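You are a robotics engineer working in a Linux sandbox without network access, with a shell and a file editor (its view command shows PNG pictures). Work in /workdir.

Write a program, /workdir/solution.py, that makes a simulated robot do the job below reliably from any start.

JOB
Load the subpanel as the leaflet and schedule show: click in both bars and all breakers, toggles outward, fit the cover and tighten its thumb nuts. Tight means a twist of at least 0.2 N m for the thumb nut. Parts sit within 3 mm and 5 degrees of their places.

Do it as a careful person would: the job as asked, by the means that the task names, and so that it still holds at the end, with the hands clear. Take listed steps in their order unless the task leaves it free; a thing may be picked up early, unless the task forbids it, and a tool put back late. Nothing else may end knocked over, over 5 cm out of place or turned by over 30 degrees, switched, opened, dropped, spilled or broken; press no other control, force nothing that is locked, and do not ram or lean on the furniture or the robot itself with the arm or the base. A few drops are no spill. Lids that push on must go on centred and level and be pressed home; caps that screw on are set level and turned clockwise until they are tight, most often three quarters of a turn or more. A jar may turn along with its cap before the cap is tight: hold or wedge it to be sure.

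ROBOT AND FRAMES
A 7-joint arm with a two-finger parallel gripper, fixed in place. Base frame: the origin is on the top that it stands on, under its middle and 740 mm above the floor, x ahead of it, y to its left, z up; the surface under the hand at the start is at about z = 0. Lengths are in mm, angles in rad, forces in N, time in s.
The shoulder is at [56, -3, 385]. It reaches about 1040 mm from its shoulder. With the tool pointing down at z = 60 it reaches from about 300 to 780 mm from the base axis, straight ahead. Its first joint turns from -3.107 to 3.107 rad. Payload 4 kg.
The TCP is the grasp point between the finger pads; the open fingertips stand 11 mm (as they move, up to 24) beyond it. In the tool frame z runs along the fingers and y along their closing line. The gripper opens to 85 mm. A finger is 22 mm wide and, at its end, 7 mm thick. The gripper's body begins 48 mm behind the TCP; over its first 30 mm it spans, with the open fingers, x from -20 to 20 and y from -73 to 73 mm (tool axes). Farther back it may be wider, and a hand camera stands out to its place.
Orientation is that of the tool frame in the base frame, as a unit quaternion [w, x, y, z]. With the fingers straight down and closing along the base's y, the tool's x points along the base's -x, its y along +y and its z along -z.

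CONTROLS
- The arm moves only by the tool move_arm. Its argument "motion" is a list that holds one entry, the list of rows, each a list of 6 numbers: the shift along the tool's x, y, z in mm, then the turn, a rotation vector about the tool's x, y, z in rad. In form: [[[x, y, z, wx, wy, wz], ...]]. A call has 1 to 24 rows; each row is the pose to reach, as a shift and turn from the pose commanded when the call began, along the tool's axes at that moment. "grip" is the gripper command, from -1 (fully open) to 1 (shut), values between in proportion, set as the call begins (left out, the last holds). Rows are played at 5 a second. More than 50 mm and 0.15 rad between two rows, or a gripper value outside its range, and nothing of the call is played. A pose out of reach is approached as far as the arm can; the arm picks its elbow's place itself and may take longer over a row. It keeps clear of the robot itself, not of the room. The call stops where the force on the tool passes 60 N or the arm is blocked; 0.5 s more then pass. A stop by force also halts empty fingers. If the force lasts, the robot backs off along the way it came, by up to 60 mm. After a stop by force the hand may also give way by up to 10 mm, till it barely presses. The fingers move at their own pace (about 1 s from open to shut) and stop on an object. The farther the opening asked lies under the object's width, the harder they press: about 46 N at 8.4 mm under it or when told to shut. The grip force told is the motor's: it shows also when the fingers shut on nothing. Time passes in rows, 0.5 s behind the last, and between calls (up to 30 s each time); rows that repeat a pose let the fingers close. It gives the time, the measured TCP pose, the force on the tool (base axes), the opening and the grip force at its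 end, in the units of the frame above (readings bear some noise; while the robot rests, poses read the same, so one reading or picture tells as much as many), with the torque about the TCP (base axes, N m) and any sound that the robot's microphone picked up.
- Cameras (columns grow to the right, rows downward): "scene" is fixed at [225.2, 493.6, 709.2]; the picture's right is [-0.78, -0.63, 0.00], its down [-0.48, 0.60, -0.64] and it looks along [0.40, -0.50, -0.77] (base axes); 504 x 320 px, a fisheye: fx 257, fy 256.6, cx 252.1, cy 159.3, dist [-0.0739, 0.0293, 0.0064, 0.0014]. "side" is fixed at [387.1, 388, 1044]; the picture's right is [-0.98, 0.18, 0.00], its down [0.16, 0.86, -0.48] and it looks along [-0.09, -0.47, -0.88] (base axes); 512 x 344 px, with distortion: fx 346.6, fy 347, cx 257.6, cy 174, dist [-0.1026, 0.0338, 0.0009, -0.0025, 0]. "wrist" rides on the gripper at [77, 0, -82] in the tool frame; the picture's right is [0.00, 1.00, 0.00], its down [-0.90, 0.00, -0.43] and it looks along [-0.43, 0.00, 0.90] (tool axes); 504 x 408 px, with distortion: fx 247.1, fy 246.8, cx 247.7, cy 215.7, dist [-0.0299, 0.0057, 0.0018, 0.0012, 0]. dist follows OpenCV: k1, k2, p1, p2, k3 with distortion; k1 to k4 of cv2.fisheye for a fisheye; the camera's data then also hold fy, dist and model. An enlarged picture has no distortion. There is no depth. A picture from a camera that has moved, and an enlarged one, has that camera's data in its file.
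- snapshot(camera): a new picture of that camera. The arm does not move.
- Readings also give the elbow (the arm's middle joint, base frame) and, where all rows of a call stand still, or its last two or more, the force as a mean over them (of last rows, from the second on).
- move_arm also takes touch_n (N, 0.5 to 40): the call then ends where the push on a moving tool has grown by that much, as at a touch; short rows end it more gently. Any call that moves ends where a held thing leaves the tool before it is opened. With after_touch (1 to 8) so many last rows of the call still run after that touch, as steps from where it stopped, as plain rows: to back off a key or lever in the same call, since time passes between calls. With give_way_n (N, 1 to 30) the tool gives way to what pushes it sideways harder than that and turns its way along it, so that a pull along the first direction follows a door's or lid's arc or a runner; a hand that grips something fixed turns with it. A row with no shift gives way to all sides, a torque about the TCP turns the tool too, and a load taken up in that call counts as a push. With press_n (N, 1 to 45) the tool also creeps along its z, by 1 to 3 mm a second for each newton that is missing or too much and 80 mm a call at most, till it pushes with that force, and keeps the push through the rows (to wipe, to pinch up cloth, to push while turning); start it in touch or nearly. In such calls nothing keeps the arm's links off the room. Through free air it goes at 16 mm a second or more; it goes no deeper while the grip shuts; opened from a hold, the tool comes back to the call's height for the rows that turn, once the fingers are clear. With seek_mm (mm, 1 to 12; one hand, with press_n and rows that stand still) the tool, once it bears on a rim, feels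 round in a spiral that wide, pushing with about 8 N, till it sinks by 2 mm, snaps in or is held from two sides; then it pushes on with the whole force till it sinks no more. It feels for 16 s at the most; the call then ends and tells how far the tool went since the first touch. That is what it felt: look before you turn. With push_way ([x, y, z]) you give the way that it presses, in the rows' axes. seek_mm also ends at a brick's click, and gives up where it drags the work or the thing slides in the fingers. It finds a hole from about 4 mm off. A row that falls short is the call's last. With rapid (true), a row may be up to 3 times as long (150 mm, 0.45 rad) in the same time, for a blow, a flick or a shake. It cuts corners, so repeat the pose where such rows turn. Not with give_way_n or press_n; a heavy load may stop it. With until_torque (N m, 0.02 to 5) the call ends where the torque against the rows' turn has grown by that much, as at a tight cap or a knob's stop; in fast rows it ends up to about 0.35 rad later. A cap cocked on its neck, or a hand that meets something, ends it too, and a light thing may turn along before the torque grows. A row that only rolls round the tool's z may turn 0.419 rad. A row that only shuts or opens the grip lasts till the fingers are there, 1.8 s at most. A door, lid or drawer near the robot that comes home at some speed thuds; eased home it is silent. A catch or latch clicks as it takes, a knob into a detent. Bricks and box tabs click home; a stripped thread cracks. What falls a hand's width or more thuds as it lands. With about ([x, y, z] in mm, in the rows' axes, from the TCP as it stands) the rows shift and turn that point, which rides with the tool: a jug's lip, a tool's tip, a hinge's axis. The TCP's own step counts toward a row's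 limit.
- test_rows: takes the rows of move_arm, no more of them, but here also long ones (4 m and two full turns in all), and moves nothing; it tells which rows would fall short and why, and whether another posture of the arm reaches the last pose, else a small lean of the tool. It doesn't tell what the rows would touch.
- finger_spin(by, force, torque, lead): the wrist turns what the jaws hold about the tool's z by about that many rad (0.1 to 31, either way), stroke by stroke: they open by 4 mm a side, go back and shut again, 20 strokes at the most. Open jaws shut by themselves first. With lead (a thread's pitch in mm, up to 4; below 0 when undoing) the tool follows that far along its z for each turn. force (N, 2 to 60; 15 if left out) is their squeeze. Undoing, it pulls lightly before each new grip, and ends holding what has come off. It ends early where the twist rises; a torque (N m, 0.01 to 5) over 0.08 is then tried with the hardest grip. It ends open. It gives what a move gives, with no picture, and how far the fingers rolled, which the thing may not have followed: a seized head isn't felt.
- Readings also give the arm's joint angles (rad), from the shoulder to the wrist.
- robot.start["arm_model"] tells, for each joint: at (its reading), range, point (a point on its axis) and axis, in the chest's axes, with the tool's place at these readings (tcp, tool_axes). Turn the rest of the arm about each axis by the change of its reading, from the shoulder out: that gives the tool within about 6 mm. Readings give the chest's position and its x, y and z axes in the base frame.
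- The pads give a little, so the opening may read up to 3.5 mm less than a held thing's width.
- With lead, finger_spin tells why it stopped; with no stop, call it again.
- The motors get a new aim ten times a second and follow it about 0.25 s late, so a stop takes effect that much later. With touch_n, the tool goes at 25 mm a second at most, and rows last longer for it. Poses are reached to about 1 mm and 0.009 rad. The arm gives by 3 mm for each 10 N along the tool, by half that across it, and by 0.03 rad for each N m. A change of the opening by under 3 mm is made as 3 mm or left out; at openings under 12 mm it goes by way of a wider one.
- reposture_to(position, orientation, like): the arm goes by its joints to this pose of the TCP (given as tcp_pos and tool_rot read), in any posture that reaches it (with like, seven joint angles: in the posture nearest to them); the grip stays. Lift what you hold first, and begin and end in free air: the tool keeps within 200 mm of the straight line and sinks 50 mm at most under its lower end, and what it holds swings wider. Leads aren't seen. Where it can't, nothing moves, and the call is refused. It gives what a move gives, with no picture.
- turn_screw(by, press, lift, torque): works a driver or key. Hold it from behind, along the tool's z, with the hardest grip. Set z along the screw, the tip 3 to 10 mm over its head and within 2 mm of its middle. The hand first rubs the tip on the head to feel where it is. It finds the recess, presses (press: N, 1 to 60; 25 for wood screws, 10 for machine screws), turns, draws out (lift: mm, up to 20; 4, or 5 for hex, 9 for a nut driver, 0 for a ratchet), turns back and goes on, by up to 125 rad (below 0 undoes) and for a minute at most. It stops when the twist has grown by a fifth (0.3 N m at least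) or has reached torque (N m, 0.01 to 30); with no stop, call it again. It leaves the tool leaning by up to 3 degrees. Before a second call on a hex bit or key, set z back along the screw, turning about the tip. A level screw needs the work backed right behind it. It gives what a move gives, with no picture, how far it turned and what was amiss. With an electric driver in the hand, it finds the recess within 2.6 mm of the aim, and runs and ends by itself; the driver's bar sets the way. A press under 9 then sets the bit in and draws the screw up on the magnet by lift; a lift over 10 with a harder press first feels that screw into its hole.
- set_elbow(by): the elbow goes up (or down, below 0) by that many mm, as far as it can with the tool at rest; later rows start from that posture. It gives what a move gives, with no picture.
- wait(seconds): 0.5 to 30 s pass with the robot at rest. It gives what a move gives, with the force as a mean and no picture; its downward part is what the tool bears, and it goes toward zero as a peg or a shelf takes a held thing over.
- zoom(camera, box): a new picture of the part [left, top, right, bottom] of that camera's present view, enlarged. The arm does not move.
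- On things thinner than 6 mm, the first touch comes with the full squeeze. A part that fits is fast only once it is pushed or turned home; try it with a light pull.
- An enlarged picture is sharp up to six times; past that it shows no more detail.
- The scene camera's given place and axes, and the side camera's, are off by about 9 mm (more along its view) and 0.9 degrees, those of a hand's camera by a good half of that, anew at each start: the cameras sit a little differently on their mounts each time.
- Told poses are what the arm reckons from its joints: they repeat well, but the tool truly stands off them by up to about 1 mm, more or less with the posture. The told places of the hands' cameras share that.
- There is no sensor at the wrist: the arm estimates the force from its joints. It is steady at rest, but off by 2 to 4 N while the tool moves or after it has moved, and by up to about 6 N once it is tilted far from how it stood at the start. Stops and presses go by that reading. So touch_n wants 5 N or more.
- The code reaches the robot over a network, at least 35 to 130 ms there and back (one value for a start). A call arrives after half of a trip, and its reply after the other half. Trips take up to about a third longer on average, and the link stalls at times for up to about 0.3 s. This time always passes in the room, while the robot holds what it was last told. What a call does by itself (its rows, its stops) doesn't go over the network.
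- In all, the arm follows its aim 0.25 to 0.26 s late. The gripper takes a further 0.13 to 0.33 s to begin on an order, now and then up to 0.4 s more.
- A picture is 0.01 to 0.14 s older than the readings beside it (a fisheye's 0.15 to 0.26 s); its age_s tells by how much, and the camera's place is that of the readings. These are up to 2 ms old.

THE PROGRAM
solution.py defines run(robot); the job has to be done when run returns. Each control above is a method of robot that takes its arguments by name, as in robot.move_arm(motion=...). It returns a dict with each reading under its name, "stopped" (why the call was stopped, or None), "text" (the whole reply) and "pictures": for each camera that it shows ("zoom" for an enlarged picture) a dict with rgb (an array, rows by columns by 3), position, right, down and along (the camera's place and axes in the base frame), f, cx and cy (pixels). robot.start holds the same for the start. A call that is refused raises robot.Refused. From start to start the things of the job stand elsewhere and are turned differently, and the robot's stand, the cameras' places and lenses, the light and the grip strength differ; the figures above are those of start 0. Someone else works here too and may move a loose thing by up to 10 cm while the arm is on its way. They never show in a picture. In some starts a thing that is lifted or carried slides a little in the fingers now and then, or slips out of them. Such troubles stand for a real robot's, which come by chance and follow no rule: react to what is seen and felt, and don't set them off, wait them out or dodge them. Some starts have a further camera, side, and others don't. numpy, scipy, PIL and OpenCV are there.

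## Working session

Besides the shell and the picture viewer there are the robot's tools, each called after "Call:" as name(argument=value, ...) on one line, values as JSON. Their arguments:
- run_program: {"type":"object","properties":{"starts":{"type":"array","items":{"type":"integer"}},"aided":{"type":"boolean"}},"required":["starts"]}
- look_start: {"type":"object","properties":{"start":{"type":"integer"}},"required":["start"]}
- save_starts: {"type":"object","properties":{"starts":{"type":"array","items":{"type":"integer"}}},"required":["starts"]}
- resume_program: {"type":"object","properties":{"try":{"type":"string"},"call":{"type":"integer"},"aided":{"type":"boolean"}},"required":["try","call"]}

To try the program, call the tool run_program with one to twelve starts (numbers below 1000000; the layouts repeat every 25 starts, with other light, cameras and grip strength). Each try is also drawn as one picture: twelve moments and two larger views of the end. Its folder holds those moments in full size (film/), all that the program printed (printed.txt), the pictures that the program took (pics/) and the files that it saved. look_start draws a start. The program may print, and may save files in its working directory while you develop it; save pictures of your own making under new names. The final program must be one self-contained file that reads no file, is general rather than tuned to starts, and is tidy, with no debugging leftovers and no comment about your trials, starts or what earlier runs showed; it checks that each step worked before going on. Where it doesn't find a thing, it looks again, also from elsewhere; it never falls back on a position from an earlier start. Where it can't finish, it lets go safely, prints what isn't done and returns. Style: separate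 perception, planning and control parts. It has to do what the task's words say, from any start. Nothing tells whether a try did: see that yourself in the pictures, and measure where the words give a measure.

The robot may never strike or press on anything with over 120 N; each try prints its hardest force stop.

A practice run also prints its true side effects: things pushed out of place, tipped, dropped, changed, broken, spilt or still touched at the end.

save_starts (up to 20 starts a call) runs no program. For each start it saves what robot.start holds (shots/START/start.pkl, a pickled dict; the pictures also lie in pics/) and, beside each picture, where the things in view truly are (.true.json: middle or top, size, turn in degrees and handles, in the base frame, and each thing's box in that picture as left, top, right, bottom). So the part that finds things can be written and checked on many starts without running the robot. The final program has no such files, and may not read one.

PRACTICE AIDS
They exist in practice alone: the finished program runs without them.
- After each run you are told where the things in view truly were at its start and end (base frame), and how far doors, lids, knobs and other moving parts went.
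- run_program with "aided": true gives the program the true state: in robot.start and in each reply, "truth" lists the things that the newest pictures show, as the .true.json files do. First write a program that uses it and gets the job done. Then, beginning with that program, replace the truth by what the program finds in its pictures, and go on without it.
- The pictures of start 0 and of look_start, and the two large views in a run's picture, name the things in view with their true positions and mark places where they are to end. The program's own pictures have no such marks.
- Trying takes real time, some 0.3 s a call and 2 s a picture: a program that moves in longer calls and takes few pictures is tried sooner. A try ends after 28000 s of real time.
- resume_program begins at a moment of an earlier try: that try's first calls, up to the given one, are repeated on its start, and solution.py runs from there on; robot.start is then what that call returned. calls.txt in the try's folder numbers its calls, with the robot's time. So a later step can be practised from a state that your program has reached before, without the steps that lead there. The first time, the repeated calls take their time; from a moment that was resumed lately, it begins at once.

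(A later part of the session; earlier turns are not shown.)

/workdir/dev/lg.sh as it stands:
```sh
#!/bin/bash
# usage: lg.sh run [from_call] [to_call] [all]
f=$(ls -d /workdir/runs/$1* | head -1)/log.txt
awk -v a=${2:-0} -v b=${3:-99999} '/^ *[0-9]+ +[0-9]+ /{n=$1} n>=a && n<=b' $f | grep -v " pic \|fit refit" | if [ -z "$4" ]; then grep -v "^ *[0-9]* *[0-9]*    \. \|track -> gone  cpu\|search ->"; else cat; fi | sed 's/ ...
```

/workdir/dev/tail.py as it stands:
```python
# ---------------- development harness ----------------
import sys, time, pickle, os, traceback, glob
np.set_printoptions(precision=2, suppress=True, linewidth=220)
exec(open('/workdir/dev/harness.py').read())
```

Call:
resume_program(try="049_start407", call=753)

```text
start 407: the program ran to its end; ended at 2198 s after 428 calls; force stops 0; side effects: none; picture: runs/053_start407/film.png
truly, at the start (base frame, mm): subpanel middle [309.0, 139.0, 42.0], turned -90.0 degrees; panel cover middle [261.0, -212.0, 9.0], turned -91.0 degrees; neutral bar middle [599.0, -153.0, 7.0], turned -171.0 degrees; ground bar middle [488.0, -13.0, 7.0], turned 13.0 degrees; dryer breaker middle [439.0, 345.0, 25.0], turned -91.0 degrees; fifteen amp breaker middle [298.0, 478.0, 12.0], turned -35.0 degrees; ground fault breaker middle [128.0, 271.0, 34.0], turned -80.0 degrees; fifteen amp breaker middle [60.0, 588.0, 12.0], turned 100.0 degrees; fifteen amp breaker middle [126.0, 401.0, 12.0], turned -123.0 degrees; ground fault breaker middle [503.0, 482.0, 12.0], turned 178.0 degrees; twenty amp breaker middle [271.0, 668.0, 12.0], turned -102.0 degrees; arc fault breaker middle [173.0, 538.0, 12.0], turned 132.0 degrees; twenty amp breaker middle [394.0, 556.0, 12.0], turned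 -65.0 degrees; range breaker middle [443.0, 671.0, 25.0], turned 130.0 degrees; arc fault breaker middle [307.0, 341.0, 34.0], turned -98.0 degrees; twenty amp breaker middle [410.0, 462.0, 12.0], turned 113.0 degrees
truly, at the end (base frame, mm): subpanel middle [309.0, 139.0, 42.0], turned -90.0 degrees; panel cover middle [309.0, 139.0, 75.0], turned -90.0 degrees; neutral bar middle [309.0, 252.0, 47.0], turned -90.0 degrees; ground bar middle [310.0, 26.0, 47.0], turned 91.0 degrees; dryer breaker middle [373.0, 181.0, 48.0], turned -90.0 degrees; fifteen amp breaker middle [334.0, 181.0, 48.0], turned -89.0 degrees; ground fault breaker middle [233.0, 180.0, 48.0], turned -90.0 degrees; fifteen amp breaker middle [258.0, 180.0, 48.0], turned -90.0 degrees; fifteen amp breaker middle [284.0, 180.0, 48.0], turned -90.0 degrees; ground fault breaker middle [309.0, 180.0, 48.0], turned -90.0 degrees; twenty amp breaker middle [335.0, 98.0, 48.0], turned -90.0 degrees; arc fault breaker middle [360.0, 98.0, 48.0], turned -90.0 degrees; twenty amp breaker middle [233.0, 97.0, 48.0], turned -90.0 degrees; range breaker middle [297.0, 97.0, 48.0], turned -90.0 degrees; arc fault breaker middle [259.0, 97.0, 48.0], turned -90.0 degrees; twenty amp breaker middle [386.0, 98.0, 48.0], turned -90.0 degrees
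thumb nut, back stud: dev shed; trying again
thumb nut, front stud: dev shed; trying again
step 16 t=2198 real=947
```

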